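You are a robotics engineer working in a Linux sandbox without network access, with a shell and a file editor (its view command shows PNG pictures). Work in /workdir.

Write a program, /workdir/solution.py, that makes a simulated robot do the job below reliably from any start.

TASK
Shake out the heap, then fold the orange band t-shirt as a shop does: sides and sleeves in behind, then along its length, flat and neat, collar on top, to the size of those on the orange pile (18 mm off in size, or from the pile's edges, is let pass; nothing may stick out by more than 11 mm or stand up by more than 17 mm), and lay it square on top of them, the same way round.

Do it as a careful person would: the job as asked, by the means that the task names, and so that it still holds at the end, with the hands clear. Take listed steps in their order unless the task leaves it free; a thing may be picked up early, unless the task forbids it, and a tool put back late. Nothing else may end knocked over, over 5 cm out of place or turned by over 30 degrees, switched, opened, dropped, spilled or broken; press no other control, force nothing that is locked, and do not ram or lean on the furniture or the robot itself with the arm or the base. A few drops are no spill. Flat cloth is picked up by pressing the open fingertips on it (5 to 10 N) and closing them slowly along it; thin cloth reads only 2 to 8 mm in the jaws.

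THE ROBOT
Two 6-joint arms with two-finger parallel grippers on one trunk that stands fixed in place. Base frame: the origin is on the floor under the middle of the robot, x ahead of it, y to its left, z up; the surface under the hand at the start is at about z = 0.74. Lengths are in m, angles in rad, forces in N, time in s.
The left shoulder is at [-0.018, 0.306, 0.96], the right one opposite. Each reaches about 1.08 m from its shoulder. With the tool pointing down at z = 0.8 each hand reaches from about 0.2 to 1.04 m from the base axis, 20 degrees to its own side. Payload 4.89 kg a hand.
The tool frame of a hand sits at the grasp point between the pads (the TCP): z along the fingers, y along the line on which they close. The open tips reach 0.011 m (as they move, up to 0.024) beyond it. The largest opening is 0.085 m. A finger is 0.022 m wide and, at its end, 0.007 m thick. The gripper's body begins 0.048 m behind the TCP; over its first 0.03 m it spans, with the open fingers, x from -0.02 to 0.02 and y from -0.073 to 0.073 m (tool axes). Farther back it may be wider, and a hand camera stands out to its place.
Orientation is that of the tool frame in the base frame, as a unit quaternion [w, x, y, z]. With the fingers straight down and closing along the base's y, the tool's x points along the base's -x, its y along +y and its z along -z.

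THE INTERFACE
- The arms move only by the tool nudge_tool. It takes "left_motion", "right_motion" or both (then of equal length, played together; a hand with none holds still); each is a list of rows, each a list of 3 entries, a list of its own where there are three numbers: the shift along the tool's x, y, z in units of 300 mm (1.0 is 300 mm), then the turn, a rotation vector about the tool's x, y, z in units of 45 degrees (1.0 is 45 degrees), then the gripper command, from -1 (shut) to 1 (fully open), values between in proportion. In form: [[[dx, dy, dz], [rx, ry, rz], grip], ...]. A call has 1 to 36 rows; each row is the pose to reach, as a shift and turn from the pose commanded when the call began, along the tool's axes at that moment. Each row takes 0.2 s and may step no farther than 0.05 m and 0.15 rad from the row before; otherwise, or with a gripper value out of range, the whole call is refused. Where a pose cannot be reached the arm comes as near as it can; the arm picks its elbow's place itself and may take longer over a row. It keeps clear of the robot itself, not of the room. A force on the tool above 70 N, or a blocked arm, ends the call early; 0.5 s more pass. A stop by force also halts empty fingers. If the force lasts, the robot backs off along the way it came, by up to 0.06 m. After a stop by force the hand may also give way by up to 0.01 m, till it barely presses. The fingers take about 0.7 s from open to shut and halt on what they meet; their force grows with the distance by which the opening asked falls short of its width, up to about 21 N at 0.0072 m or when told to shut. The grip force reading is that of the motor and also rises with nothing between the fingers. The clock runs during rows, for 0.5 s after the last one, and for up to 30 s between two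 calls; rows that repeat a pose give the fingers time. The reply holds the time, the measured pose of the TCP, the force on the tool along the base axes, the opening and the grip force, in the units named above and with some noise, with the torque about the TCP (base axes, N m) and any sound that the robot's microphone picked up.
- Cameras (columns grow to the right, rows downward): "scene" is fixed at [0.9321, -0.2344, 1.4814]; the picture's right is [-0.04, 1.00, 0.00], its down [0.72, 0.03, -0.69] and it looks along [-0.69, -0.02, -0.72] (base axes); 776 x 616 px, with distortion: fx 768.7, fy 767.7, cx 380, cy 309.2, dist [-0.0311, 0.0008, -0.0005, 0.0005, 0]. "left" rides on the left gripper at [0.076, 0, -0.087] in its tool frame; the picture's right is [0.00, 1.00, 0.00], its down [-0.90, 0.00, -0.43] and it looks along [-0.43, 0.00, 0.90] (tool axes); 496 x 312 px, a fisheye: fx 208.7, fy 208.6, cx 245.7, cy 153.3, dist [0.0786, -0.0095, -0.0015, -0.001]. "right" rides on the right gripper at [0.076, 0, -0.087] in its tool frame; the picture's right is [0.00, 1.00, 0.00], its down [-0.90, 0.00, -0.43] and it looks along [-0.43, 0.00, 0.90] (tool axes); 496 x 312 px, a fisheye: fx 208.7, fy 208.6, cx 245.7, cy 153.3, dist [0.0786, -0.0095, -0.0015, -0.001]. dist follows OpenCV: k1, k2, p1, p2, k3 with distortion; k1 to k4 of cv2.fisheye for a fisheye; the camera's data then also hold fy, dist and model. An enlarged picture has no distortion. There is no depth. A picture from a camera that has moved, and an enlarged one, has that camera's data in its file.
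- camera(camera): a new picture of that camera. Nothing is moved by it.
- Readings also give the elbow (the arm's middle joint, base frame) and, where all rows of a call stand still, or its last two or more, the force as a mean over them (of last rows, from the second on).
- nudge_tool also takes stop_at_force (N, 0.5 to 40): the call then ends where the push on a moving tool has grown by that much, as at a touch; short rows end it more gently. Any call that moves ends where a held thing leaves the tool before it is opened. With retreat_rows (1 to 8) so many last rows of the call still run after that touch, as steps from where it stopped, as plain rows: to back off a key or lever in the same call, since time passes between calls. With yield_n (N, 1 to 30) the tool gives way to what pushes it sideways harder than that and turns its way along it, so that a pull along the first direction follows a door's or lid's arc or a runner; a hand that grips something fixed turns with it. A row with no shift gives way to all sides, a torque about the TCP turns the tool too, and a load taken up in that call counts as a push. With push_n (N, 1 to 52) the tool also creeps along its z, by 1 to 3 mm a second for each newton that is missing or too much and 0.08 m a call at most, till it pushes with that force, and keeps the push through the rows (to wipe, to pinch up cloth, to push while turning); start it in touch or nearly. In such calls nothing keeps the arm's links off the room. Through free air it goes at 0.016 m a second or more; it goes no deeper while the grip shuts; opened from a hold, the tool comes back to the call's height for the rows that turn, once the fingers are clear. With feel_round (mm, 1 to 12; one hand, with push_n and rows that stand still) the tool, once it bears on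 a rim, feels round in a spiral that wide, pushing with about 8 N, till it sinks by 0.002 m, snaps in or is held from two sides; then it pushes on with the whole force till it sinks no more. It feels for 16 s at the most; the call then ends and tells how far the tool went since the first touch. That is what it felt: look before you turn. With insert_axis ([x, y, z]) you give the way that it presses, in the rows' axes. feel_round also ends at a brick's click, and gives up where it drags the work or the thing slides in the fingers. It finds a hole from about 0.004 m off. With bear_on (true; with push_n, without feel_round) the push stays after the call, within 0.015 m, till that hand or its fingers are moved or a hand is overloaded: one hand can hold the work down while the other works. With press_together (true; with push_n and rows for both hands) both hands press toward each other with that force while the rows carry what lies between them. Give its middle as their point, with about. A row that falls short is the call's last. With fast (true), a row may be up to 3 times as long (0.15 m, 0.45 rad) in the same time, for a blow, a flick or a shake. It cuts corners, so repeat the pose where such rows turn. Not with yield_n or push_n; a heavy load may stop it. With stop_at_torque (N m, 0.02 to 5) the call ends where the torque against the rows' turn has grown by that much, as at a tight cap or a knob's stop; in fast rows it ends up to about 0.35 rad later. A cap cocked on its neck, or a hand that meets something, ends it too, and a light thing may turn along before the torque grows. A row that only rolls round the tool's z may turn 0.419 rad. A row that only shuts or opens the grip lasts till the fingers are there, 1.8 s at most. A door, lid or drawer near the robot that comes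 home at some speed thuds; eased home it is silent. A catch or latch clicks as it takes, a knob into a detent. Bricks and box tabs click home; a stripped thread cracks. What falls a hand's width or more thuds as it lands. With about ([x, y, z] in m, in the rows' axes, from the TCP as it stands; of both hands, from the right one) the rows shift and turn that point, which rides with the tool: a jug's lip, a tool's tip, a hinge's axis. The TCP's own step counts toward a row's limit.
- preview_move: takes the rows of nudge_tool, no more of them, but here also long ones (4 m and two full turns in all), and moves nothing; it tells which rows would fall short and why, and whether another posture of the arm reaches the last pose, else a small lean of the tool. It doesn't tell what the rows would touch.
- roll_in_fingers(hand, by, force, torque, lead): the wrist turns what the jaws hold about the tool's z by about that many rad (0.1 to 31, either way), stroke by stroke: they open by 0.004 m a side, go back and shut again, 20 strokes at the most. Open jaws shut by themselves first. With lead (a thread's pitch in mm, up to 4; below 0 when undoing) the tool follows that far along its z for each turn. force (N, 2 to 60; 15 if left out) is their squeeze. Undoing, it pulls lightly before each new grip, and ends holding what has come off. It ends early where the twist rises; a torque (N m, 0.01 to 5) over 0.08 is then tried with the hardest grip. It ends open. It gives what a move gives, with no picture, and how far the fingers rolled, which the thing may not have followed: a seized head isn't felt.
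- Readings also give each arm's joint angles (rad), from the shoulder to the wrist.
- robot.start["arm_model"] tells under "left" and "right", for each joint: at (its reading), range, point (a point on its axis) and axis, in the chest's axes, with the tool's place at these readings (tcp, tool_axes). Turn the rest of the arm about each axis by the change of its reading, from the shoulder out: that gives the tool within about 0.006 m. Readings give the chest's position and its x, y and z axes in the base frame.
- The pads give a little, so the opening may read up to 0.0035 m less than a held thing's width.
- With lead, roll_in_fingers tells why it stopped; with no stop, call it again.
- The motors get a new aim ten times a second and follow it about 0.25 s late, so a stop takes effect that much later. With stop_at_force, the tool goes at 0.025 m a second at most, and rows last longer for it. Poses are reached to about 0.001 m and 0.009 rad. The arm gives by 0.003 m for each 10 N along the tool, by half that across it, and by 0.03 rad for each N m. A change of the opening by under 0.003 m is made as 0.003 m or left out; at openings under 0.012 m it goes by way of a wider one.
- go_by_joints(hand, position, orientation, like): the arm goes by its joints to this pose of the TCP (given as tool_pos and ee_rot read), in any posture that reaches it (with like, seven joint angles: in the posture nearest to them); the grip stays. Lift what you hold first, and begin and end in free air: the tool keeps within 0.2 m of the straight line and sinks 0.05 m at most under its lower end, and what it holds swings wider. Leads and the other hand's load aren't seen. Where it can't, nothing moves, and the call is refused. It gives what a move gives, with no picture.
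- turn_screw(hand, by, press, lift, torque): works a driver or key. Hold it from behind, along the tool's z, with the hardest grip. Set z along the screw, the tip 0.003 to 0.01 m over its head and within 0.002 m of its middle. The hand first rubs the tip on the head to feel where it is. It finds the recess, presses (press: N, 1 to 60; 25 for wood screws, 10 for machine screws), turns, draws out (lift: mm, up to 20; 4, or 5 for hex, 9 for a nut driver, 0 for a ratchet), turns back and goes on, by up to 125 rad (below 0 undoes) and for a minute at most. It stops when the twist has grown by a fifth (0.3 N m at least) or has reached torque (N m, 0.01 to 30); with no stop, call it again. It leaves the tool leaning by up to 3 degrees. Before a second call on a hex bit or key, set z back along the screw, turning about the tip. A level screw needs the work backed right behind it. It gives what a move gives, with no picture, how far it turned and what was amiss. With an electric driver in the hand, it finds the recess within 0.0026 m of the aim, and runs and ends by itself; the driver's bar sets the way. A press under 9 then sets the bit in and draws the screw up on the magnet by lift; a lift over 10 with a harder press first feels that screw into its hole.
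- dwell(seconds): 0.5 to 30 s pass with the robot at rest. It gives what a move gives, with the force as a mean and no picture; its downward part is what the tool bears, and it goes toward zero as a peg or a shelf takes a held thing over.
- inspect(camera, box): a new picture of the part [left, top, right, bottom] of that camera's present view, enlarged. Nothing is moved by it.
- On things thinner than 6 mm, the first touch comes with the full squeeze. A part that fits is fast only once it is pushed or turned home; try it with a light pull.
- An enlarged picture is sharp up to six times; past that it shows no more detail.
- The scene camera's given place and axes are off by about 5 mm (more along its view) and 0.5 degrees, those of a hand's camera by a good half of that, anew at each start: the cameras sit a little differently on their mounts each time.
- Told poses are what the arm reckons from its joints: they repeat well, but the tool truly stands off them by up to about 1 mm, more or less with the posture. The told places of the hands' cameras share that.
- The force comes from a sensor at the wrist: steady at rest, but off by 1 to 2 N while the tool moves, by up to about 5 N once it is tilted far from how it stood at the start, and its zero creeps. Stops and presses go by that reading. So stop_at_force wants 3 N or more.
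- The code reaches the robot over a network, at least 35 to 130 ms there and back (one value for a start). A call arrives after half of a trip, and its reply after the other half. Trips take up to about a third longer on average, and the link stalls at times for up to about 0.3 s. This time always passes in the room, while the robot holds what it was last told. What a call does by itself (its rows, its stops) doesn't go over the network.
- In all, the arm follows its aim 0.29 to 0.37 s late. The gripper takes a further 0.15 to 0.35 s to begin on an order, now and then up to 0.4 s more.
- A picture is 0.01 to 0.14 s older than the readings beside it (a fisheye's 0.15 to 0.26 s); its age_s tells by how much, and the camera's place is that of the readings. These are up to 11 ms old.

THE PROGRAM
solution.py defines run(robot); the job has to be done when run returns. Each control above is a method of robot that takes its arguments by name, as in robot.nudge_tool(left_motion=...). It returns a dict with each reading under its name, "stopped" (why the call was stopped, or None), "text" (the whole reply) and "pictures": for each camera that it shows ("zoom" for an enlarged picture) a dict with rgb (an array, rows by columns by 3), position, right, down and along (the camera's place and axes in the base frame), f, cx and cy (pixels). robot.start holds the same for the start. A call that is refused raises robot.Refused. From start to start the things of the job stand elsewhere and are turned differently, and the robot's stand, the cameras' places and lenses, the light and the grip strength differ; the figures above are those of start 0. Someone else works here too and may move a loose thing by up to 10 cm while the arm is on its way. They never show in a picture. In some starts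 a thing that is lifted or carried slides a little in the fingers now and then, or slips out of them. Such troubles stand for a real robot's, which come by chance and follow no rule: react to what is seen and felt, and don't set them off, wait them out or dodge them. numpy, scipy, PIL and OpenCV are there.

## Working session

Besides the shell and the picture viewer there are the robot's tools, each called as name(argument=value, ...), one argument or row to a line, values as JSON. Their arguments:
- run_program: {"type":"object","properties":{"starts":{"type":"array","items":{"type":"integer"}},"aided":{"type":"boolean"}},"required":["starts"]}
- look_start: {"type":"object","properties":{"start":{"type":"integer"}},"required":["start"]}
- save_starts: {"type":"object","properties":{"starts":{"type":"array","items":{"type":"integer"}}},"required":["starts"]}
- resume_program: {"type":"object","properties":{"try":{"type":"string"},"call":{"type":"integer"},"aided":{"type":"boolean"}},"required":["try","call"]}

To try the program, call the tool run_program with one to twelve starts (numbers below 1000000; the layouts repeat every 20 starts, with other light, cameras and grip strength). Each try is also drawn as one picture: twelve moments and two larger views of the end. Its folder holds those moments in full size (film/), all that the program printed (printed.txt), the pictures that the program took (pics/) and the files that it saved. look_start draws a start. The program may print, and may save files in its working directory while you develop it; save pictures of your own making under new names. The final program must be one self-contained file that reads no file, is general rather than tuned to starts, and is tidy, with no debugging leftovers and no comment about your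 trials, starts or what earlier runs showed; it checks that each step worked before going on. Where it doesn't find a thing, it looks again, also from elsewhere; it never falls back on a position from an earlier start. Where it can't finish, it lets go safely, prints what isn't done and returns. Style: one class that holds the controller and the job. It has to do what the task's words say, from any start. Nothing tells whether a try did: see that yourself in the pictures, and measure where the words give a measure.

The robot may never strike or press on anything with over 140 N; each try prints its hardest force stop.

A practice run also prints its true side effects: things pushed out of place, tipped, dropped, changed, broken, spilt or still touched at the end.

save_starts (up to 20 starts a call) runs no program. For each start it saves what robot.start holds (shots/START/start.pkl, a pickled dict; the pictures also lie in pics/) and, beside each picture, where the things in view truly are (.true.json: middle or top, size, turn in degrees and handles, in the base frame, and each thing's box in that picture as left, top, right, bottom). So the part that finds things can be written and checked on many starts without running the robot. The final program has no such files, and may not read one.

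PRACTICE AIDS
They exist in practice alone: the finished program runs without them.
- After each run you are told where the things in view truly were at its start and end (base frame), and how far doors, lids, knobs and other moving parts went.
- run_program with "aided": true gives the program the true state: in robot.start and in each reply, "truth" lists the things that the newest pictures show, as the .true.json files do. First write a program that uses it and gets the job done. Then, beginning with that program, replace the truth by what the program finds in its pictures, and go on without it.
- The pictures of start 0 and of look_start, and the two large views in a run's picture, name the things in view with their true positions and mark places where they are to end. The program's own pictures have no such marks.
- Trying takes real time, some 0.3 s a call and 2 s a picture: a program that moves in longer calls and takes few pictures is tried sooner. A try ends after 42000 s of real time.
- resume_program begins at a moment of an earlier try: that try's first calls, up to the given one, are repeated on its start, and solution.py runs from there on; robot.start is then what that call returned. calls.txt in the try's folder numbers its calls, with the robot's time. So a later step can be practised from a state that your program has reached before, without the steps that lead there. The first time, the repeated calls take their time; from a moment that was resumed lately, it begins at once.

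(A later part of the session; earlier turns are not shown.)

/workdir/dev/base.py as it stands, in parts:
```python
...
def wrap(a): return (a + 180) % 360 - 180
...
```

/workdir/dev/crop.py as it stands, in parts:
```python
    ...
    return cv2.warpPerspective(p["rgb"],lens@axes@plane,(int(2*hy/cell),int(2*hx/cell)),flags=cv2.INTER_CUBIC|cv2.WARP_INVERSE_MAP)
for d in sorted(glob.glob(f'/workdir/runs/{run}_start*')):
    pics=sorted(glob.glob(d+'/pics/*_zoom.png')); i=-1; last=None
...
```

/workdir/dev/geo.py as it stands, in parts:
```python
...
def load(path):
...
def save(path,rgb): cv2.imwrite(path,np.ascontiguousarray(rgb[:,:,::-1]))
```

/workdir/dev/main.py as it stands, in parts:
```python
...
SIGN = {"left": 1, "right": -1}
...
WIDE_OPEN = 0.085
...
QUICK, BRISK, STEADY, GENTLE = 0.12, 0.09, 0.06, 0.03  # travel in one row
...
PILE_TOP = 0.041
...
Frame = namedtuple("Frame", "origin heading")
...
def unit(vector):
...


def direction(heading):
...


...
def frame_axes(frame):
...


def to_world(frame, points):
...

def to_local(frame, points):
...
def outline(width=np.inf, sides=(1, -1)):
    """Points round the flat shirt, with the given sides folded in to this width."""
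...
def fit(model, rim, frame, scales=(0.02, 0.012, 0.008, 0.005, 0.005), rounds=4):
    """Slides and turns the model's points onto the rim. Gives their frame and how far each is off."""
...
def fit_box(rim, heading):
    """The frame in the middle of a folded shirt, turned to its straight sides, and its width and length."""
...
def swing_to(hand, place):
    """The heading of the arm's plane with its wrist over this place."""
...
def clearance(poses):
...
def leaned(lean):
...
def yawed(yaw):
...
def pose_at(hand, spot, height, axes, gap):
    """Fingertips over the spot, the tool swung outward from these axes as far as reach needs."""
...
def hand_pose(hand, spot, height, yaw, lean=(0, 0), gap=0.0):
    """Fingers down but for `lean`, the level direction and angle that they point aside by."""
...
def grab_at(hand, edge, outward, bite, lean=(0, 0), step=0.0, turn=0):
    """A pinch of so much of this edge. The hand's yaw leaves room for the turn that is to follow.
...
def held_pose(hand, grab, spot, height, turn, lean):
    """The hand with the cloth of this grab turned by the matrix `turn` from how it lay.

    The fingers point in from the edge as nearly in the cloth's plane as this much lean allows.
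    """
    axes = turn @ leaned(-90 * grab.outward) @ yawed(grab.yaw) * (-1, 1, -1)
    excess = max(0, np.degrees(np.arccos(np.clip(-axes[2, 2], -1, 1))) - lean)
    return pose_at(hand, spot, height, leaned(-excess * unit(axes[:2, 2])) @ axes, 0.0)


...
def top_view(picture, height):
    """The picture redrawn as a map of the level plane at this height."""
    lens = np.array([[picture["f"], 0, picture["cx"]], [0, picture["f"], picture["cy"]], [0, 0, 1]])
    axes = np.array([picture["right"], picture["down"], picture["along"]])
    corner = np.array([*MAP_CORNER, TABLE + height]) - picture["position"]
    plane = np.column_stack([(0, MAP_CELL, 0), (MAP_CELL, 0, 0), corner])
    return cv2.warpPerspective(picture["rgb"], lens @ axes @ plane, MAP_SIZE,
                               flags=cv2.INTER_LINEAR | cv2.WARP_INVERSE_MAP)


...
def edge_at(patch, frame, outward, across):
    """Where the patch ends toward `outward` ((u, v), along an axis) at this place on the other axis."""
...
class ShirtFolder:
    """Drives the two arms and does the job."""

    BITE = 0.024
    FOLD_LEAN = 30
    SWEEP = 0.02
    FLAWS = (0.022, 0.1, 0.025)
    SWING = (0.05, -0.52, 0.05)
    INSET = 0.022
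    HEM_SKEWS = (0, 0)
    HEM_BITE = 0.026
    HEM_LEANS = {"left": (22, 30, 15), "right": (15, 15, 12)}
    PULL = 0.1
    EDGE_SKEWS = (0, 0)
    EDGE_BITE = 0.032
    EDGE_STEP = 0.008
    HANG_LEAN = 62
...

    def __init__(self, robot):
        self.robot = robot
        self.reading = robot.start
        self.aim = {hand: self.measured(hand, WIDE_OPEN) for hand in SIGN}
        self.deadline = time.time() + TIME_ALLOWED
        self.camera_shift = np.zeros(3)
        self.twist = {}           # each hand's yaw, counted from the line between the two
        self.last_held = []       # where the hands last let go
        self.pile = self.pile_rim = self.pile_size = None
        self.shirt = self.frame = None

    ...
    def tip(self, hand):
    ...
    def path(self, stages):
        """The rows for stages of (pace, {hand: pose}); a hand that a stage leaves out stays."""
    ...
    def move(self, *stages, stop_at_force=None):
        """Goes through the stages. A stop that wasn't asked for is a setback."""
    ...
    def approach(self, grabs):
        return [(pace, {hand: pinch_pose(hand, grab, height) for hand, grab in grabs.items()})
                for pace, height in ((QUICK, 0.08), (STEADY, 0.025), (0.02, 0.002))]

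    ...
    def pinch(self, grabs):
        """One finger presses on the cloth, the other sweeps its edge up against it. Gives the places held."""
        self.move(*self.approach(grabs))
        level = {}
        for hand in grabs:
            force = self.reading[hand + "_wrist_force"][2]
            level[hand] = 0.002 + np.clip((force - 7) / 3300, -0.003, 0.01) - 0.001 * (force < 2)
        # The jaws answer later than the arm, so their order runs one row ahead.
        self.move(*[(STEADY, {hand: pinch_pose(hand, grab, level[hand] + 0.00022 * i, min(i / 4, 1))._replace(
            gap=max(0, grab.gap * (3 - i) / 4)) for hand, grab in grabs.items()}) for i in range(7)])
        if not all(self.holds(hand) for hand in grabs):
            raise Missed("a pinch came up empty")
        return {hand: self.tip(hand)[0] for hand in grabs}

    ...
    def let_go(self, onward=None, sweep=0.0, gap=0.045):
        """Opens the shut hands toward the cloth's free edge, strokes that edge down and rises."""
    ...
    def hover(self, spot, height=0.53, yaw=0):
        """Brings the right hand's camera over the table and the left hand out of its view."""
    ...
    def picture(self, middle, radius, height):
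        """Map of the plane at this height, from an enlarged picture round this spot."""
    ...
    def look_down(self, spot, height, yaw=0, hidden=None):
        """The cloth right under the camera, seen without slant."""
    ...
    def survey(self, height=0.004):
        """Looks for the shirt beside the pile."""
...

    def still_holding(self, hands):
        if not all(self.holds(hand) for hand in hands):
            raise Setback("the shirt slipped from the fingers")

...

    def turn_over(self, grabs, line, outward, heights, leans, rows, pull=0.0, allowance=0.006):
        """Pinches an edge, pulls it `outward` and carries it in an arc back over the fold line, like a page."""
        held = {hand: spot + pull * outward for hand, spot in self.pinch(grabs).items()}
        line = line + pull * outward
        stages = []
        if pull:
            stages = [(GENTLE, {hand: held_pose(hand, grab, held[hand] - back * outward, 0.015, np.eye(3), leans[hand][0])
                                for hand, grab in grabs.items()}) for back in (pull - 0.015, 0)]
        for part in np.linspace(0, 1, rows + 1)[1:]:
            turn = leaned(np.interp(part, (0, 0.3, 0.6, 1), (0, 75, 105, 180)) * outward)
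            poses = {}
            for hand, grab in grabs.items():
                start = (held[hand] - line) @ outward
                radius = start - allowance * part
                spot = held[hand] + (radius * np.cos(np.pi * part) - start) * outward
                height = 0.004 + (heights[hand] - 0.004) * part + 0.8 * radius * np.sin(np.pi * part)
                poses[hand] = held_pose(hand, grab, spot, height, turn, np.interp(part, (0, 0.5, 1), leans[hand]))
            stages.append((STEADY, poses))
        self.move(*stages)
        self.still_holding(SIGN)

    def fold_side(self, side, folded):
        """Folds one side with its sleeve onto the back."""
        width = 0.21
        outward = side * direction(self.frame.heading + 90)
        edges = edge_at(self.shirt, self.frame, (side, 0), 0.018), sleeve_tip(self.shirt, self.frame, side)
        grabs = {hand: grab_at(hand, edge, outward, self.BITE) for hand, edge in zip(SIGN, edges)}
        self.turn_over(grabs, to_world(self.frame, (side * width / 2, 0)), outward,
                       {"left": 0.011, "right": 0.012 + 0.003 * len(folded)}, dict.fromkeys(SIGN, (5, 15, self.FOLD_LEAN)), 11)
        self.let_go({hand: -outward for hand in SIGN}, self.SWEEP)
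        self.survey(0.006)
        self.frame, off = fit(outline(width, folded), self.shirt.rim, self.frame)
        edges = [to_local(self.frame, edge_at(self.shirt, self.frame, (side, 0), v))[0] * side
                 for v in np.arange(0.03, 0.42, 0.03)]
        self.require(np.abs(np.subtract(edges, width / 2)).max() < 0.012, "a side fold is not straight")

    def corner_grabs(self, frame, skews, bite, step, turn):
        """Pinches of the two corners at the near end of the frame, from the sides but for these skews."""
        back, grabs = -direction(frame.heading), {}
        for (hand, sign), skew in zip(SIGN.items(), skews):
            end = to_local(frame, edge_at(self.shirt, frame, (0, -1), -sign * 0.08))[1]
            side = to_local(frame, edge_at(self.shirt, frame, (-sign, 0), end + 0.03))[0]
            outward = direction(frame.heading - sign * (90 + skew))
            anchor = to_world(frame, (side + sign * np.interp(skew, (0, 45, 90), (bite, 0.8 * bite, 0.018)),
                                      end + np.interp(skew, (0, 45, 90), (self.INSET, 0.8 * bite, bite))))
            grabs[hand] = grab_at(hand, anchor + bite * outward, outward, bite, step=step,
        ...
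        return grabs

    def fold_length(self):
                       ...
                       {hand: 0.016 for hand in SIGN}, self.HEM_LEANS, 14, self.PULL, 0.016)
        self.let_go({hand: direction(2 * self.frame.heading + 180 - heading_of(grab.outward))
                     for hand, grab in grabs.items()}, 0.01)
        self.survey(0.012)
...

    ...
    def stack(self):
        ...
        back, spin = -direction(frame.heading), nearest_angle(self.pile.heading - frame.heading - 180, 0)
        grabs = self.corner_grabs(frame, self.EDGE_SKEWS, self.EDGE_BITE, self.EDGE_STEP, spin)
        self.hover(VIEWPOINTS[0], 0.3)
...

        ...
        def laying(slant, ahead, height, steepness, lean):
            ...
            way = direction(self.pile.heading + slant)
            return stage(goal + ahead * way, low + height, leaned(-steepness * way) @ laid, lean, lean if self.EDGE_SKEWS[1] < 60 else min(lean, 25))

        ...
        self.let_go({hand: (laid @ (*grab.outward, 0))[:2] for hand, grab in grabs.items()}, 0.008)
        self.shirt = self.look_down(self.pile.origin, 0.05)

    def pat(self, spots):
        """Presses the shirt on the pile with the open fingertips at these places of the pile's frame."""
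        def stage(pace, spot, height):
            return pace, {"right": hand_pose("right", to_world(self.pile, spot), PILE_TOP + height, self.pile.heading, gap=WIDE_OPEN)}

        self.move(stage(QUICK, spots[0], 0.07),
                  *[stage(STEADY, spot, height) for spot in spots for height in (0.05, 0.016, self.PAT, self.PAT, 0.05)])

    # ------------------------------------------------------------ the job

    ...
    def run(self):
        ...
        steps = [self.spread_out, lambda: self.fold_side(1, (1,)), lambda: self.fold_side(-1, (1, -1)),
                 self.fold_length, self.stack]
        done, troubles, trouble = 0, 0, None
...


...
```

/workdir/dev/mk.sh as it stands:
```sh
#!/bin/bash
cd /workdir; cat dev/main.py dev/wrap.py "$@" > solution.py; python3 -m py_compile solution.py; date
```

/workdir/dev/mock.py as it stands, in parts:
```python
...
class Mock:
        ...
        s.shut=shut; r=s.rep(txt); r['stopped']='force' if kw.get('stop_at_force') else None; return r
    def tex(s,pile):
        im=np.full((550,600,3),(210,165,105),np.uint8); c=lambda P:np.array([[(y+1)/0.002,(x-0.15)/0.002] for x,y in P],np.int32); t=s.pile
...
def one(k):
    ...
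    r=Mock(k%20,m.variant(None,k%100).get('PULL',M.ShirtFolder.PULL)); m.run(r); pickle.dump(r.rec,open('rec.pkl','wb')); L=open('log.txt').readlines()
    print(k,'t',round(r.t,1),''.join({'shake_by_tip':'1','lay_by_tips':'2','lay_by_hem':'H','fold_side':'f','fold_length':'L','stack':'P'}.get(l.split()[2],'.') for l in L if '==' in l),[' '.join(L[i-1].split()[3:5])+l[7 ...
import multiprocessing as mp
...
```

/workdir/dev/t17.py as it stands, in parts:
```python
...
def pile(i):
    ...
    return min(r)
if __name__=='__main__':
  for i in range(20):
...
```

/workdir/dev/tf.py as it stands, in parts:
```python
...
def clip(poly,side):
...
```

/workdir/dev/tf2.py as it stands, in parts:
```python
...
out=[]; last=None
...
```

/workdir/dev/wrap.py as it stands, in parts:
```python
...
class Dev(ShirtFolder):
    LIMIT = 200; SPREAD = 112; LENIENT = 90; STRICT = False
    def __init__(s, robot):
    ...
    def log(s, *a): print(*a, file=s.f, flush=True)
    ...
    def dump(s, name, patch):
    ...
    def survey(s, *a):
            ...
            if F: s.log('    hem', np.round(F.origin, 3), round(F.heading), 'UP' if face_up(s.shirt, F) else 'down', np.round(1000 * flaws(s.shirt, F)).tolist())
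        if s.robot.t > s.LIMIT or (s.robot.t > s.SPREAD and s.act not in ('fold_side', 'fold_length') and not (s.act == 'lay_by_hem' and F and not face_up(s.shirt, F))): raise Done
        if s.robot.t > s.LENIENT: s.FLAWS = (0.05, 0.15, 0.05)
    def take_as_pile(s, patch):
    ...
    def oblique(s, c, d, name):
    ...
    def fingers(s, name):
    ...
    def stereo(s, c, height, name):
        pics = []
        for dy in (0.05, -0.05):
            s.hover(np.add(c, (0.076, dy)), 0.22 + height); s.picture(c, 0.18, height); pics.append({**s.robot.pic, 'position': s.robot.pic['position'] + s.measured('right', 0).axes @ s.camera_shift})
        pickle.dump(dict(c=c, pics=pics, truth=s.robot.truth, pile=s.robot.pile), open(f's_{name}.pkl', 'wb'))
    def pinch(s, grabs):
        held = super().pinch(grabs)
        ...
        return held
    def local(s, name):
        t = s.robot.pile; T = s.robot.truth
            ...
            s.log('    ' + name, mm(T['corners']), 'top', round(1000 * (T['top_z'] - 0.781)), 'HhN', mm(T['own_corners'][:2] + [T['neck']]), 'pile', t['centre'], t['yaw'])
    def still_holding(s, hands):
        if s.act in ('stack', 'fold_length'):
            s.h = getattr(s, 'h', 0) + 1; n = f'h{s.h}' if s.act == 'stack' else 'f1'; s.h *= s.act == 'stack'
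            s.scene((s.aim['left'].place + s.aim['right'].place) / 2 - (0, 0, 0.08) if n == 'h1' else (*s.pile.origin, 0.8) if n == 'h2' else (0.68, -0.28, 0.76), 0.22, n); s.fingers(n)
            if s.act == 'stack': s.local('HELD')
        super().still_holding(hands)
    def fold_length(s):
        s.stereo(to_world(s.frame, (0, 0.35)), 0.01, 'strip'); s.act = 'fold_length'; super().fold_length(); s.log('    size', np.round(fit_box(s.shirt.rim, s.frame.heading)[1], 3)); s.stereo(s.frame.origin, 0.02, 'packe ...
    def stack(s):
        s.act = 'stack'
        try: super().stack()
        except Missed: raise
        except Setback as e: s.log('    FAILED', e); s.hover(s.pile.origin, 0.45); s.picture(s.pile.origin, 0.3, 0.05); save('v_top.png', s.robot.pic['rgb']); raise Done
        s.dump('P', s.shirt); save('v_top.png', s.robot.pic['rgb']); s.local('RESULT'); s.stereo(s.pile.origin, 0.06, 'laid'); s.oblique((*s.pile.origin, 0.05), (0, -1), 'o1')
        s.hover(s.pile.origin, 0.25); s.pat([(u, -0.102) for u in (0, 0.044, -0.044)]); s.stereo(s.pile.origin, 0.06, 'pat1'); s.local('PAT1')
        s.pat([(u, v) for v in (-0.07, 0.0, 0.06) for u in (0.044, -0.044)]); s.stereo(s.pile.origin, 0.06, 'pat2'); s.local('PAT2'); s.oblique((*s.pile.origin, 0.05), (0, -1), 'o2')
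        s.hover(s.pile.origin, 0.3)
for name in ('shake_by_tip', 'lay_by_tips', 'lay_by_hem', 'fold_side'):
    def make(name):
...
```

View /workdir/dev/o.png

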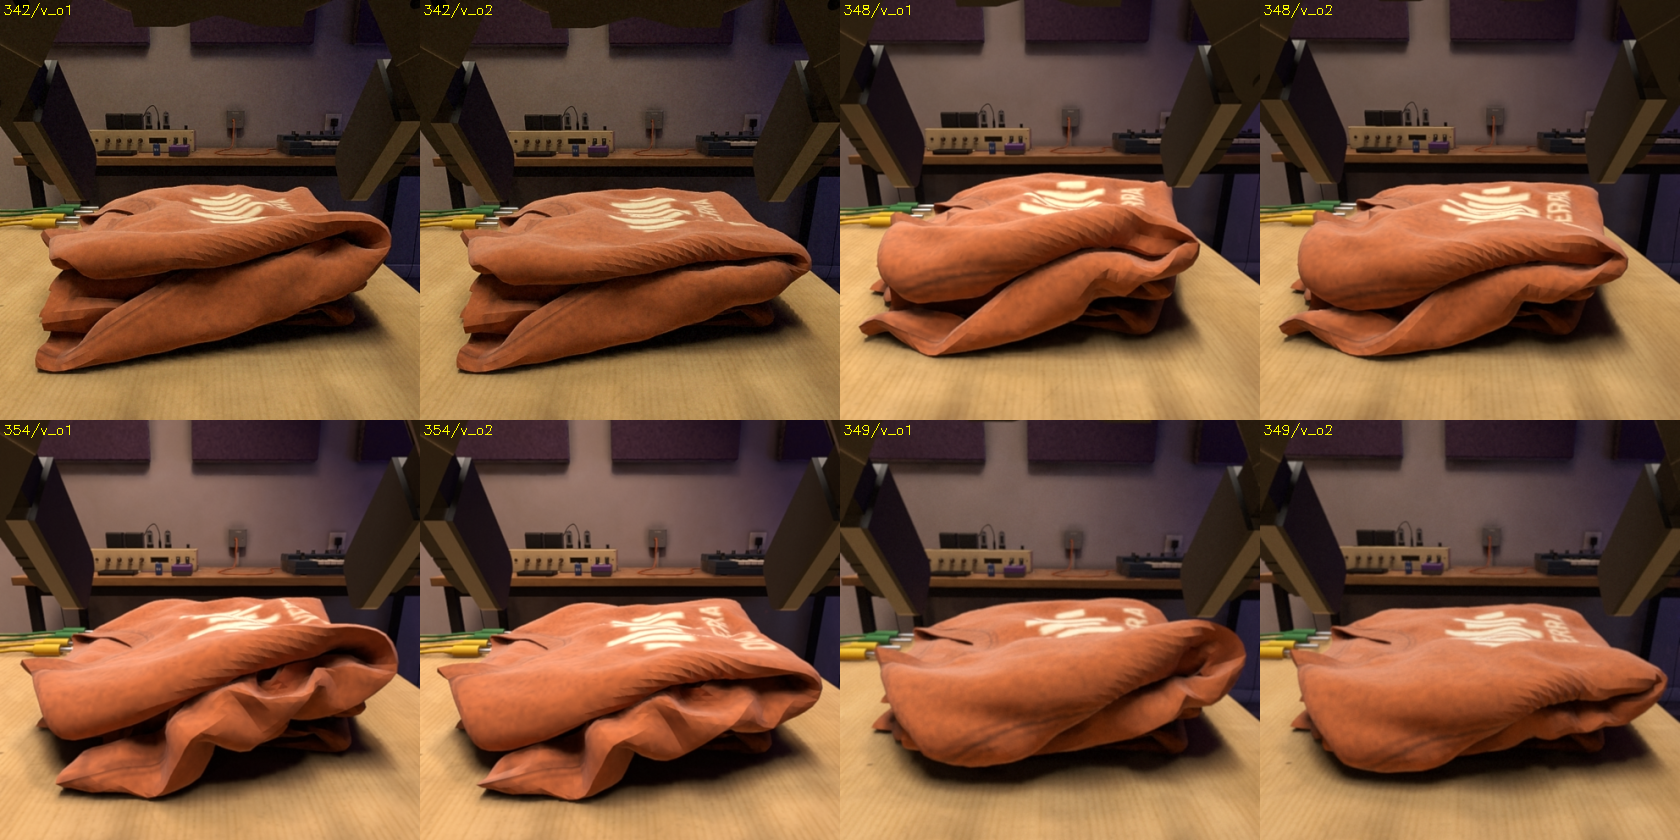

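```bash
cd /workdir; python3 dev/crop.py 014 lay_by_hem 4 0.3 0.28 0.003 0.0014
```

```text
(no output)
```

View /workdir/dev/o.png

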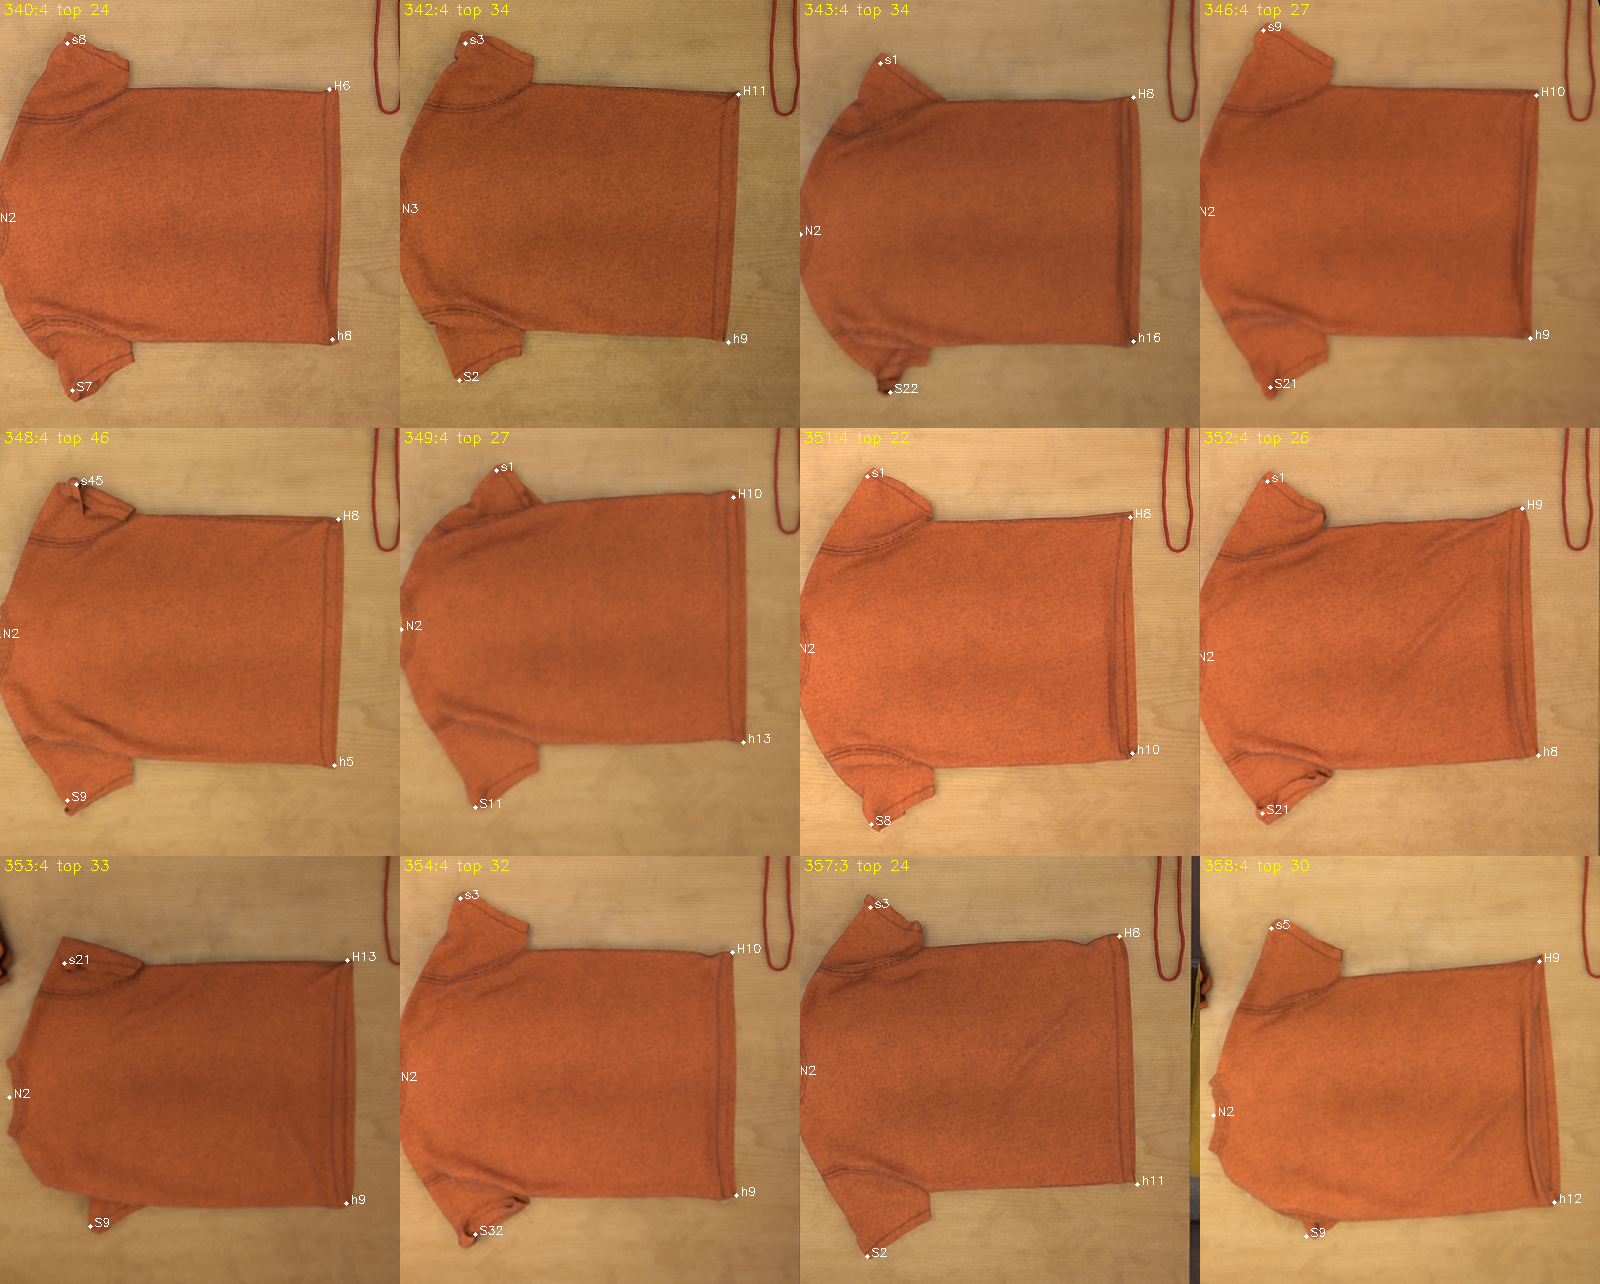

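```bash
cd /workdir; cat > dev/hm.py <<'E'
import sys,glob,pickle,cv2,numpy as np
sys.path.insert(0,'/workdir/dev')
import main as M
from geo import save
# hm.py run cols names... : height maps (pile frame for laid/pat)
def warp(p,F,h,half,cell):
    lens=np.array([[p["f"],0,p["cx"]],[0,p["f"],p["cy"]],[0,0,1]]); axes=np.array([p["right"],p["down"],p["along"]]); u,v=M.frame_axes(F)
    corner=np.array([*M.to_world(F,(half,half)),0.74+h])-p["position"]; plane=np.column_stack([(*(-cell*u),0),(*(-cell*v),0),corner]); n=int(2*half/cell)
    return cv2.warpPerspective(p["g"],lens@axes@plane,(n,n),flags=cv2.INTER_LINEAR|cv2.WARP_INVERSE_MAP)
def heights(pics,F,top=0.1,half=0.16,cell=0.001):
    for p in pics:
        g=np.log(p['rgb'].astype('f4').sum(2)+30); g=cv2.GaussianBlur(g,(0,0),0.8)-cv2.GaussianBlur(g,(0,0),4); p['g']=g/np.sqrt(cv2.GaussianBlur(g*g,(0,0),4)+1e-5)
    hs=np.arange(-0.005,top,0.001); S=np.array([cv2.GaussianBlur(warp(pics[0],F,h,half,cell)*warp(pics[1],F,h,half,cell),(0,0),4) for h in hs])
    return hs[S.argmax(0)],S.max(0)
if __name__=='__main__':
  run,cols,names=sys.argv[1],int(sys.argv[2]),sys.argv[3].split(','); out=[]
  for d in sorted(glob.glob(f'/workdir/runs/{run}_start*')):
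    if len(sys.argv)>4 and d[-3:] not in sys.argv[4:]: continue
    for n in names:
        try: D=pickle.load(open(f'{d}/s_{n}.pkl','rb'))
        except OSError: continue
        on=n not in('strip','packet','pressed'); t=D['pile']; F=M.Frame(np.array(t['centre'][:2]),t['yaw']+90) if on else M.Frame(np.array(D['c']),-90)
        H,S=heights(D['pics'],F,0.1 if on else 0.06); base=0.041*on
        im=cv2.applyColorMap(np.clip((H-base+0.005)/0.05*255,0,255).astype('u1'),cv2.COLORMAP_TURBO)[...,::-1].copy(); im[S<0.25]=0
        if on: cv2.rectangle(im,(160-107,160-122),(160+107,160+122),(255,255,255),1)
        c=H[70:250,75:245][S[70:250,75:245]>0.4]-base
        cv2.putText(im,f"{d[-3:]} {n} med {1000*np.median(c):.0f} p99 {1000*np.percentile(c,99.5):.0f} T {1000*(D['truth']['top_z']-0.74-base):.0f}",(3,14),0,0.45,(255,255,255),1); out.append(im)
  out+=[out[0]*0]*(-len(out)%cols); save('/workdir/dev/o.png',np.vstack([np.hstack(out[i:i+cols]) for i in range(0,len(out),cols)]))
E
time python3 dev/hm.py 014 5 strip,packet,laid,pat1,pat2 342 343 349 352
```

```text
real	0m5.850s
user	0m6.886s
sys	0m1.463s
```

View /workdir/dev/o.png

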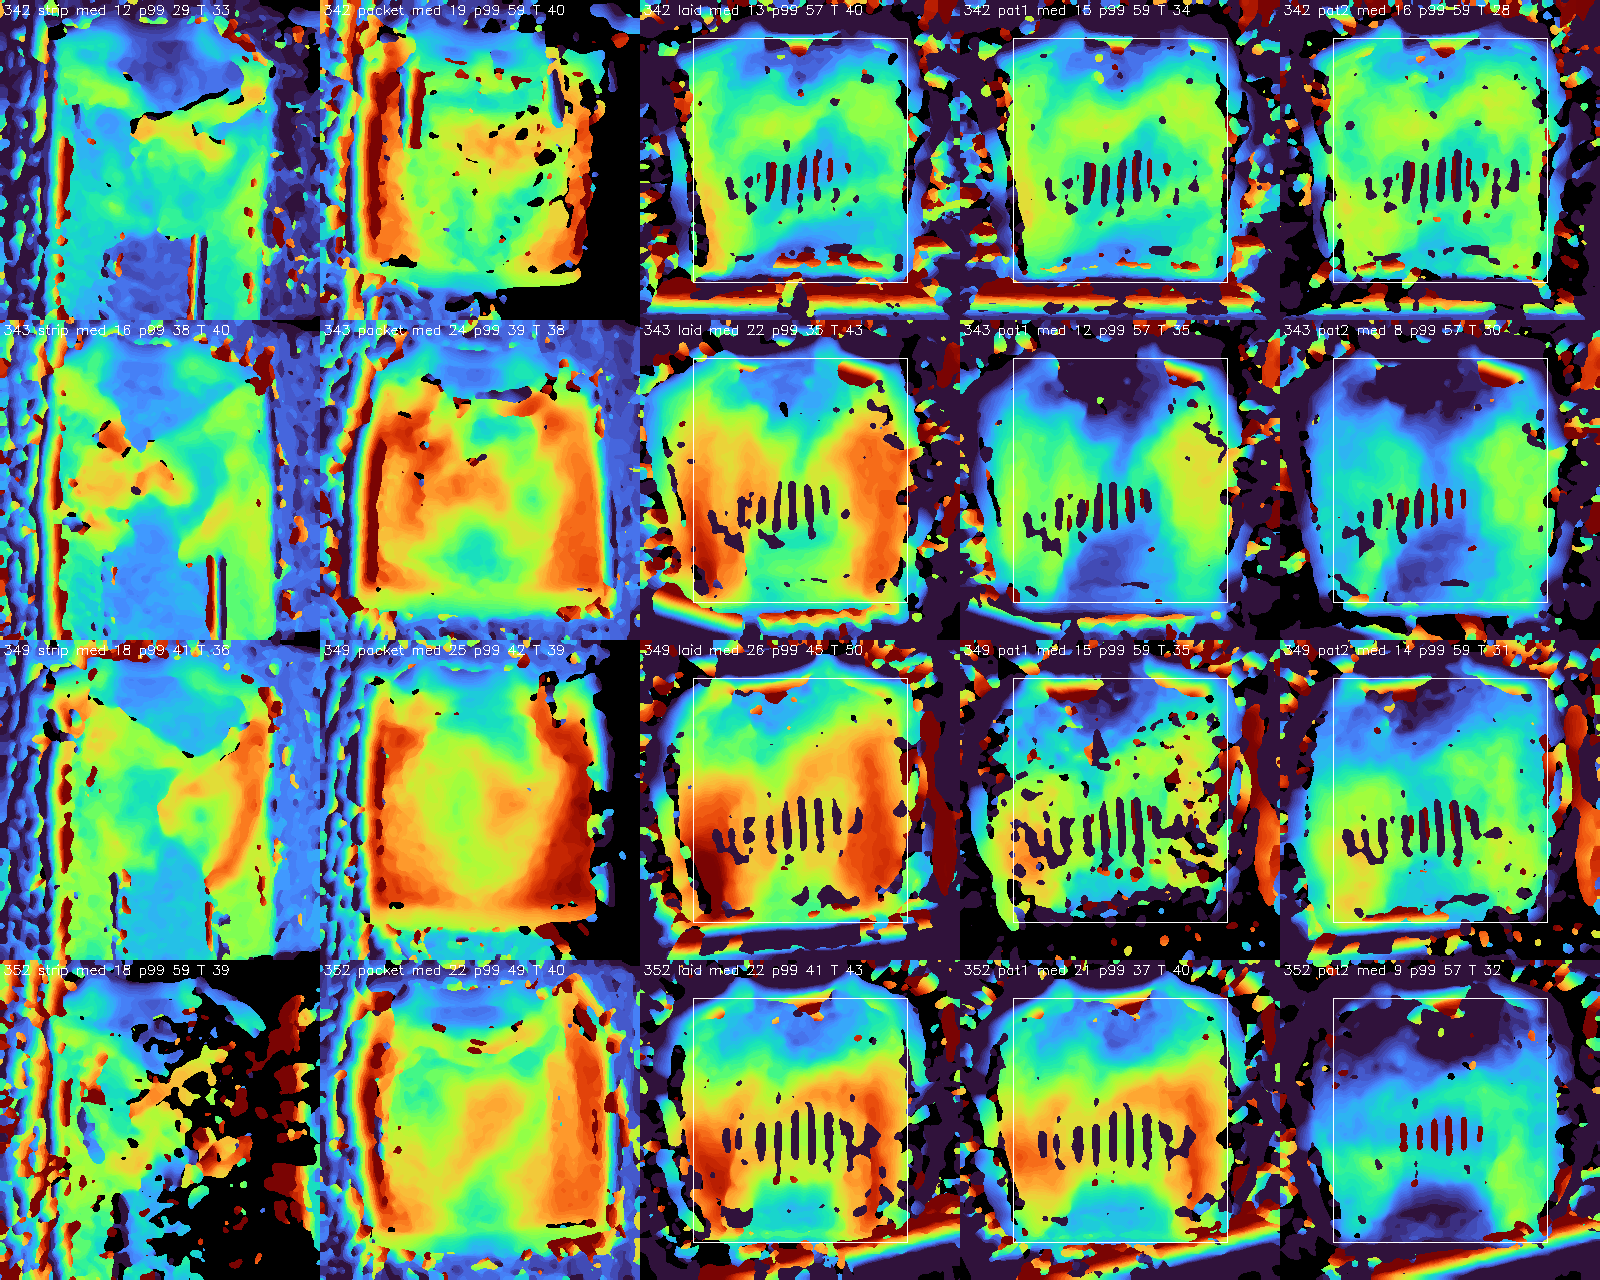

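```bash
cd /workdir; cat > dev/t19.py <<'E'
import sys,numpy as np
sys.path.insert(0,'/workdir/dev')
import main as M
for x0 in (0.67,0.70):
 for y,h in ((-0.04,0),(-0.17,0),(-0.27,0.2),(-0.38,0.015)):
  for span in (0.12,0.135,0.15,0.17):
    o=[]
    for ll,rl in ((0,0),(10,0),(20,0),(20,8),(30,8),(30,0)):
        r=[]
        for yl in (0,-180):
          for yr in (0,180):
            P={'left':M.hand_pose('left',(x0-span/2,y),h,yl,(ll,-5),0.04),'right':M.hand_pose('right',(x0+span/2,y),h,yr,(-rl,-5),0.04)}
            r.append(round(1000*M.clearance(P)))
        o.append(f'{ll},{rl}:{r}'.replace(', ',' '))
    if x0==0.67 or span==0.135: print(x0,y,span,*o)
print([ (h,round(M.swing_to(h,p))) for h in M.SIGN for p in ((0.6,-0.04),(0.75,-0.04),(0.6,-0.38),(0.38,-0.6),(0.38,-0.75))])
E
python3 dev/t19.py
```

```text
0.67 -0.04 0.12 0,0:[-70 -70 -70 -70] 10,0:[-34 -34 -34 -34] 20,0:[8 8 -15 8] 20,8:[36 45 -12 42] 30,8:[51 83 12 65] 30,0:[33 45 3 45]
0.67 -0.04 0.135 0,0:[-60 -60 -60 -60] 10,0:[-20 -20 -26 -20] 20,0:[21 21 -6 21] 20,8:[50 59 2 57] 30,8:[66 93 26 74] 30,0:[48 58 16 50]
0.67 -0.04 0.15 0,0:[-48 -48 -48 -48] 10,0:[-7 -7 -17 -7] 20,0:[34 34 6 34] 20,8:[65 72 17 72] 30,8:[80 97 40 80] 30,0:[62 71 29 54]
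0.67 -0.04 0.17 0,0:[-31 -31 -31 -31] 10,0:[12 12 0 12] 20,0:[52 52 24 52] 20,8:[84 91 37 84] 30,8:[93 93 60 91] 30,0:[82 89 47 62]
0.67 -0.17 0.12 0,0:[-85 -85 -85 -85] 10,0:[-44 -44 -44 -44] 20,0:[0 0 -15 0] 20,8:[36 38 -12 38] 30,8:[51 77 12 64] 30,0:[33 38 3 38]
0.67 -0.17 0.135 0,0:[-73 -73 -73 -73] 10,0:[-30 -30 -30 -30] 20,0:[14 14 -6 14] 20,8:[50 53 2 53] 30,8:[66 90 26 70] 30,0:[48 51 16 46]
0.67 -0.17 0.15 0,0:[-59 -59 -59 -59] 10,0:[-15 -15 -17 -15] 20,0:[27 27 6 27] 20,8:[65 66 17 66] 30,8:[80 99 40 76] 30,0:[62 65 29 50]
0.67 -0.17 0.17 0,0:[-41 -41 -41 -41] 10,0:[4 4 0 4] 20,0:[45 45 24 45] 20,8:[84 85 37 80] 30,8:[93 93 60 87] 30,0:[82 83 47 57]
0.67 -0.27 0.12 0,0:[-94 -94 -94 -94] 10,0:[-49 -49 -49 -49] 20,0:[-4 -4 -15 -4] 20,8:[35 35 -12 35] 30,8:[44 44 12 44] 30,0:[33 35 3 35]
0.67 -0.27 0.135 0,0:[-79 -79 -79 -79] 10,0:[-34 -34 -34 -34] 20,0:[10 10 -6 10] 20,8:[43 43 2 43] 30,8:[33 33 26 33] 30,0:[48 48 16 45]
0.67 -0.27 0.15 0,0:[-65 -65 -65 -65] 10,0:[-19 -19 -19 -19] 20,0:[24 24 6 24] 20,8:[31 31 17 31] 30,8:[23 23 23 23] 30,0:[49 49 29 48]
0.67 -0.27 0.17 0,0:[-45 -45 -45 -45] 10,0:[1 1 0 1] 20,0:[43 43 24 43] 20,8:[16 16 16 16] 30,8:[9 9 9 9] 30,0:[35 35 35 35]
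0.67 -0.38 0.12 0,0:[-69 -69 -69 -69] 10,0:[-44 -44 -44 -44] 20,0:[-3 -3 -15 -3] 20,8:[36 36 -12 36] 30,8:[51 74 12 63] 30,0:[33 35 3 35]
0.67 -0.38 0.135 0,0:[-55 -55 -55 -55] 10,0:[-29 -29 -29 -29] 20,0:[11 11 -6 11] 20,8:[50 50 2 50] 30,8:[66 75 26 68] 30,0:[48 49 16 45]
0.67 -0.38 0.15 0,0:[-48 -48 -48 -48] 10,0:[-18 -18 -18 -18] 20,0:[25 25 6 25] 20,8:[55 55 17 55] 30,8:[71 71 40 71] 30,0:[62 62 29 49]
0.67 -0.38 0.17 0,0:[-34 -34 -34 -34] 10,0:[2 2 0 2] 20,0:[43 43 24 43] 20,8:[62 62 37 62] 30,8:[60 60 60 60] 30,0:[72 72 47 56]
0.7 -0.04 0.135 0,0:[-61 -61 -61 -61] 10,0:[-21 -21 -26 -21] 20,0:[20 20 -6 20] 20,8:[50 58 2 57] 30,8:[66 96 26 73] 30,0:[48 57 16 50]
0.7 -0.17 0.135 0,0:[-74 -74 -74 -74] 10,0:[-30 -30 -30 -30] 20,0:[13 13 -6 13] 20,8:[50 52 2 52] 30,8:[66 90 26 70] 30,0:[48 51 16 46]
0.7 -0.27 0.135 0,0:[-79 -79 -79 -79] 10,0:[-34 -34 -34 -34] 20,0:[10 10 -6 10] 20,8:[32 32 2 32] 30,8:[26 26 26 26] 30,0:[48 48 16 45]
0.7 -0.38 0.135 0,0:[-39 -39 -39 -39] 10,0:[-18 -18 -18 -18] 20,0:[11 11 -6 11] 20,8:[47 47 2 47] 30,8:[66 73 26 68] 30,0:[48 49 16 45]
[('left', -30), ('left', -24), ('left', -48), ('left', -65), ('left', -68), ('right', 23), ('right', 19), ('right', -10), ('right', -51), ('right', -63)]
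```

```bash
cd /workdir; cp dev/main.py dev/main_014.py; python3 - <<'E'
import re
s=open('dev/main.py').read()
def rep(a,b,n=1):
    global s
    assert s.count(a)>=1,a
    s=s.replace(a,b) if n==0 else s.replace(a,b,n)
rep('''    return pose_at(hand, spot, height, leaned(-excess * unit(axes[:2, 2])) @ axes, 0.0)''',
'''    raised = leaned(-excess * unit(axes[:2, 2])) @ turn @ leaned(-90 * grab.outward)
    return pose_at(hand, spot, height, raised @ leaned(grab.lean) @ yawed(grab.yaw) * (-1, 1, -1), 0.0)''')
a=s.index('    INSET = 0.022'); b=s.index('    def __init__(self, robot):')
s=s[:a]+'''    WIDTH = 0.206
    HEM_GRIPS = {"left": (90, 0.032, 0.028, 0), "right": (90, 0.032, 0.028, 0)}
    HEM_STEP = 0.006
    HEM_TWIST = 22
    HEM_LEANS = {"left": (22, 25, 20), "right": (15, 15, 20)}
    PULL = 0.14
    EDGE_GRIPS = {"left": (70, 0.03, 0.032, 25), "right": (90, 0.04, 0.032, 6)}
    EDGE_STEP = 0.007
    HANG_LEAN = 62
    LAY_LEAN = 50
    STEEP = 80
    RUN_IN = -0.005
    ACROSS = False

'''+s[b:]
rep('((QUICK, 0.08), (STEADY, 0.025), (0.02, 0.002))','((QUICK, 0.08), (STEADY, 0.02), (0.02, 0.001))')
rep('level[hand] = 0.002 + np.clip','level[hand] = 0.001 + np.clip')
rep('''    def turn_over(self, grabs, line, outward, heights, leans, rows, pull=0.0, allowance=0.006):
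        """Pinches an edge, pulls it `outward` and carries it in an arc back over the fold line, like a page."""
        held = {hand: spot + pull * outward for hand, spot in self.pinch(grabs).items()}
''','''    def turn_over(self, grabs, line, outward, heights, leans, rows, pull=0.0, allowance=0.006):
        """Pulls the held edge `outward` and carries it in an arc back over the fold line, like a page."""
        held = {hand: self.tip(hand)[0] + pull * outward for hand in grabs}
''')
rep('''        width = 0.21
''','''        width = self.WIDTH
''')
rep('''zip(SIGN, edges)}
        self.turn_over(''','''zip(SIGN, edges)}
        self.pinch(grabs)
        self.turn_over(''')
a=s.index('    def corner_grabs'); b=s.index('        self.let_go({hand: direction(2 * self.frame.heading')
s=s[:a]+'''    def pat(self, frame, spots, yaw, gap, level, clear):
        """Presses the cloth down to this level with both fingertips, at these places of the frame."""
        def stage(pace, spot, height):
            return pace, {"right": hand_pose("right", to_world(frame, spot), height, frame.heading + yaw, gap=gap)}

        self.move(stage(QUICK, spots[0], level + 0.06),
                  *[stage(BRISK, spot, level + rise) for spot in spots for rise in (clear, 0.006, 0, 0, clear)])

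    def crease_sides(self):
        """Presses the two side folds flat, so that they stay shut."""
        places = np.linspace(0.015, 0.435, 10) if self.ACROSS else np.linspace(0.028, 0.424, 7)
        inset = 0.035 if self.ACROSS else 0.009
        spots = [to_local(self.frame, edge_at(self.shirt, self.frame, (side, 0), v)) - (side * inset, 0)
                 for side in (1, -1) for v in places[::side]]
        self.pat(self.frame, spots, 0 if self.ACROSS else 90, 0.05 if self.ACROSS else 0.026, 0.002, 0.035)
        self.survey(0.005)
        self.frame, _ = fit(outline(self.WIDTH + 0.006), self.shirt.rim, self.frame)

    def corner_grabs(self, frame, grips, step, turn):
        """Pinches of the near end of the frame by its two corners: (skew, inset, depth, lean) for each."""
        grabs = {}
        for hand, sign in SIGN.items():
            skew, inset, depth, lean = grips[hand]
            end = to_local(frame, edge_at(self.shirt, frame, (0, -1), -sign * (0.105 - inset)))[1]
            side = to_local(frame, edge_at(self.shirt, frame, (-sign, 0), end + 0.03))[0]
            heading = frame.heading - sign * (90 + skew)
            anchor, bite = to_world(frame, (side + sign * inset, end + depth)), depth / np.sin(np.radians(skew))
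            grabs[hand] = grab_at(hand, anchor + bite * direction(heading), direction(heading), bite,
                                  lean * direction(heading - sign * 90), step, turn - sign * 2 * (90 - skew))
        return grabs

    def fold_length(self):
        """Folds the hem up to the shoulders."""
        grabs = self.corner_grabs(self.frame, self.HEM_GRIPS, self.HEM_STEP, 0)
        collar = to_local(self.frame, self.shirt.rim)[:, 1].max()
        if self.HEM_TWIST:
            spot = self.pinch({"left": grabs["left"]})["left"]
            grabs["left"] = grabs["left"]._replace(lean=self.HEM_TWIST * direction(self.frame.heading + 90))
            self.move((STEADY, {"left": held_pose("left", grabs["left"], spot, 0.003, np.eye(3), 15)}))
            self.pinch({"right": grabs["right"]})
        else:
            self.pinch(grabs)
        self.turn_over(grabs, to_world(self.frame, (0, collar - 0.243)), -direction(self.frame.heading),
                       {hand: 0.014 for hand in SIGN}, self.HEM_LEANS, 14, self.PULL, 0.016)
'''+s[b:]
rep('self.corner_grabs(frame, self.EDGE_SKEWS, self.EDGE_BITE, self.EDGE_STEP, spin)','self.corner_grabs(frame, self.EDGE_GRIPS, self.EDGE_STEP, spin)')
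rep('lean, lean if self.EDGE_SKEWS[1] < 60 else min(lean, 25))','lean, 25)')
a=s.index('        self.shirt = self.look_down(self.pile.origin, 0.05)'); b=s.index('    # ------------------------------------------------------------ the job')
s=s[:a]+'''        self.shirt = self.look_down(self.pile.origin, 0.05)

    def smooth(self):
        """Presses the shirt on the pile flat, along its fold first."""
        spots = [(u, -0.102) for u in (0.025, -0.02, -0.05, 0.05)]
        spots += [(0.044 * side, v) for side in (1, -1) for v in (-0.05, 0.01, 0.07)[::side]]
        self.pat(self.pile, spots, 0, WIDE_OPEN, PILE_TOP + 0.009, 0.04)
        self.shirt = self.look_down(self.pile.origin, 0.05)

'''+s[b:]
rep('''                 self.fold_length, self.stack]''','''                 self.crease_sides, self.fold_length, self.stack, self.smooth]''')
rep('FLAWS = (0.022, 0.1, 0.025)','FLAWS = (0.022, 0.062, 0.025)')
open('dev/main.py','w').write(s)

w=open('dev/wrap.py').read()
a=w.index('    def pinch(s, grabs):'); b=w.index('    def local(s, name):')
w=w[:a]+w[b:]
a=w.index('    def still_holding'); b=w.index("for name in ('shake_by_tip'")
w=w[:a]+'''    def still_holding(s, hands):
        if s.act in ('stack', 'fold_length'):
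            s.h = getattr(s, 'h', 0) + 1; n = f'h{s.h}' if s.act == 'stack' else 'f1'; s.h *= s.act == 'stack'; s.fingers(n)
            if s.act == 'stack': s.local('HELD')
        super().still_holding(hands)
    def fold_length(s):
        s.act = 'fold_length'; super().fold_length(); s.log('    size', np.round(fit_box(s.shirt.rim, s.frame.heading)[1], 3))
    def stack(s):
        s.act = 'stack'
        try: super().stack()
        except Missed: raise
        except Setback as e: s.log('    FAILED', e); s.hover(s.pile.origin, 0.45); s.picture(s.pile.origin, 0.3, 0.05); save('v_top.png', s.robot.pic['rgb']); raise Done
        s.dump('P', s.shirt); save('v_top.png', s.robot.pic['rgb']); s.local('RESULT')
    def smooth(s):
        s.act = 'smooth'; super().smooth(); s.dump('Q', s.shirt); save('v_end.png', s.robot.pic['rgb']); s.local('FINAL'); s.log('    T', json.dumps(s.robot.truth))
        pickle.dump(dict(pile=s.pile, rim=s.pile_rim, size=s.pile_size, shirt=tuple(s.shirt) if s.shirt else None, shift=s.camera_shift, pic=s.robot.pic, truth=s.robot.truth, true_pile=s.robot.pile), open('end.pkl', 'wb')) if 0 else None
        s.stereo(s.pile.origin, 0.06, 'end'); s.oblique((*s.pile.origin, 0.05), (0, -1), 'o1'); s.hover(s.pile.origin, 0.3)
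'''+w[b:]
w=w.replace("""        pickle.dump(dict(pile=s.pile, rim=s.pile_rim, size=s.pile_size, shirt=tuple(s.shirt) if s.shirt else None, shift=s.camera_shift, pic=s.robot.pic, truth=s.robot.truth, true_pile=s.robot.pile), open('end.pkl', 'wb')) if 0 else None""",
"""        pickle.dump(dict(pile=tuple(s.pile), rim=s.pile_rim, size=s.pile_size, shirt=tuple(s.shirt) if s.shirt else None, shift=s.camera_shift, pic=s.robot.pic, truth=s.robot.truth, true_pile=s.robot.pile), open('end.pkl', 'wb'))""")
w=w.replace("'lay_by_hem', 'fold_side'):","'lay_by_hem', 'fold_side', 'crease_sides'):").replace("s.act not in ('fold_side', 'fold_length')","s.act not in ('fold_side', 'crease_sides', 'fold_length')")
w=w.replace("""        for dy in (0.05, -0.05):
            s.hover(np.add(c, (0.076, dy)), 0.22 + height); s.picture""","""        for d in (0.035, -0.035):
            s.hover(np.add(c, (0.076 + d, d)), 0.22 + height); s.robot.dwell(seconds=0.5); s.picture""")
w=w.replace("s.FLAWS = (0.05, 0.15, 0.05)","s.FLAWS = (0.05, 0.15, 0.05)").replace("LIMIT = 200;","LIMIT = 215;")
open('dev/wrap.py','w').write(w)
E
cat > dev/v1.py <<'E'
def variant(d, k):
    G = lambda l, r: {'left': l, 'right': r}
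    HEM = {'D': dict(HEM_GRIPS=G((45, .021, .021, 0), (45, .021, .021, 0)), HEM_TWIST=0, HEM_LEANS=G((30, 40, 30), (15, 15, 15))),
           'd': dict(HEM_GRIPS=G((62, .016, .026, 0), (62, .016, .026, 0)), HEM_TWIST=22),
           'E': dict(HEM_GRIPS=G((90, .032, .03, 0), (90, .032, .03, 0)), HEM_TWIST=22),
           'F': dict(HEM_GRIPS=G((90, .04, .04, 0), (90, .04, .04, 0)), HEM_TWIST=24),
           'S': dict(HEM_GRIPS=G((90, .03, .03, 20), (90, .03, .03, 0)), HEM_TWIST=0)}
    EDGE = {'a': G((90, .025, .032, 25), (90, .04, .032, 6)), 'b': G((70, .03, .032, 25), (90, .04, .032, 6)), 'c': G((90, .035, .032, 35), (90, .025, .032, 6)),
            'd': G((60, .04, .032, 20), (90, .04, .032, 6)), 'e': G((75, .02, .032, 25), (90, .025, .032, 6))}
    T = {0: 'De-', 2: 'Eb-', 3: 'Fa+', 6: 'Ea-', 8: 'Sb+', 9: 'dc-', 11: 'Fb-', 12: 'Dd+', 13: 'Dc-', 14: 'Ee+', 17: 'Sa-', 18: 'dd-'}
    h, e, a = T.get(k % 20, 'Eb-')
    return dict(HEM[h], EDGE_GRIPS=EDGE[e], ACROSS=a == '+', NAME=h + e + a)
E
python3 - <<'E'
s=open('/workdir/dev/mock.py').read()
s=s.replace("    def tex(s,pile):","    def dwell(s,seconds): s.t+=seconds; return s.rep()\n    def tex(s,pile):").replace("'fold_length':'L'","'crease_sides':'c','smooth':'s','fold_length':'L'")
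open('/workdir/dev/mock.py','w').write(s)
E
./dev/mk.sh dev/v1.py; time python3 dev/mock.py 340 342 343 346 348 349 351 352 353 354 357 358 2>&1 | cut -c1-420
```

```text
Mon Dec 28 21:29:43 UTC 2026
340 t 148.2 .12HffcLPs []
346 t 166.6 .122HffcLPs []
342 t 166.4 .122HffcLPs []
343 t 176.4 .12HHffcLPs []
348 t 153.0 .12HffcLPs []
349 t 171.4 .12HHffcLPs []
351 t 170.8 .12HHffcLPs []
352 t 153.6 .12HffcLPs []
353 t 165.6 .12HHffcLPs []
354 t 173.0 .122HffcLPs []
358 t 166.0 .122HffcLPs []
357 t 166.0 .12HHffcLPs []
real	0m31.492s
user	0m58.417s
sys	0m2.696s
```

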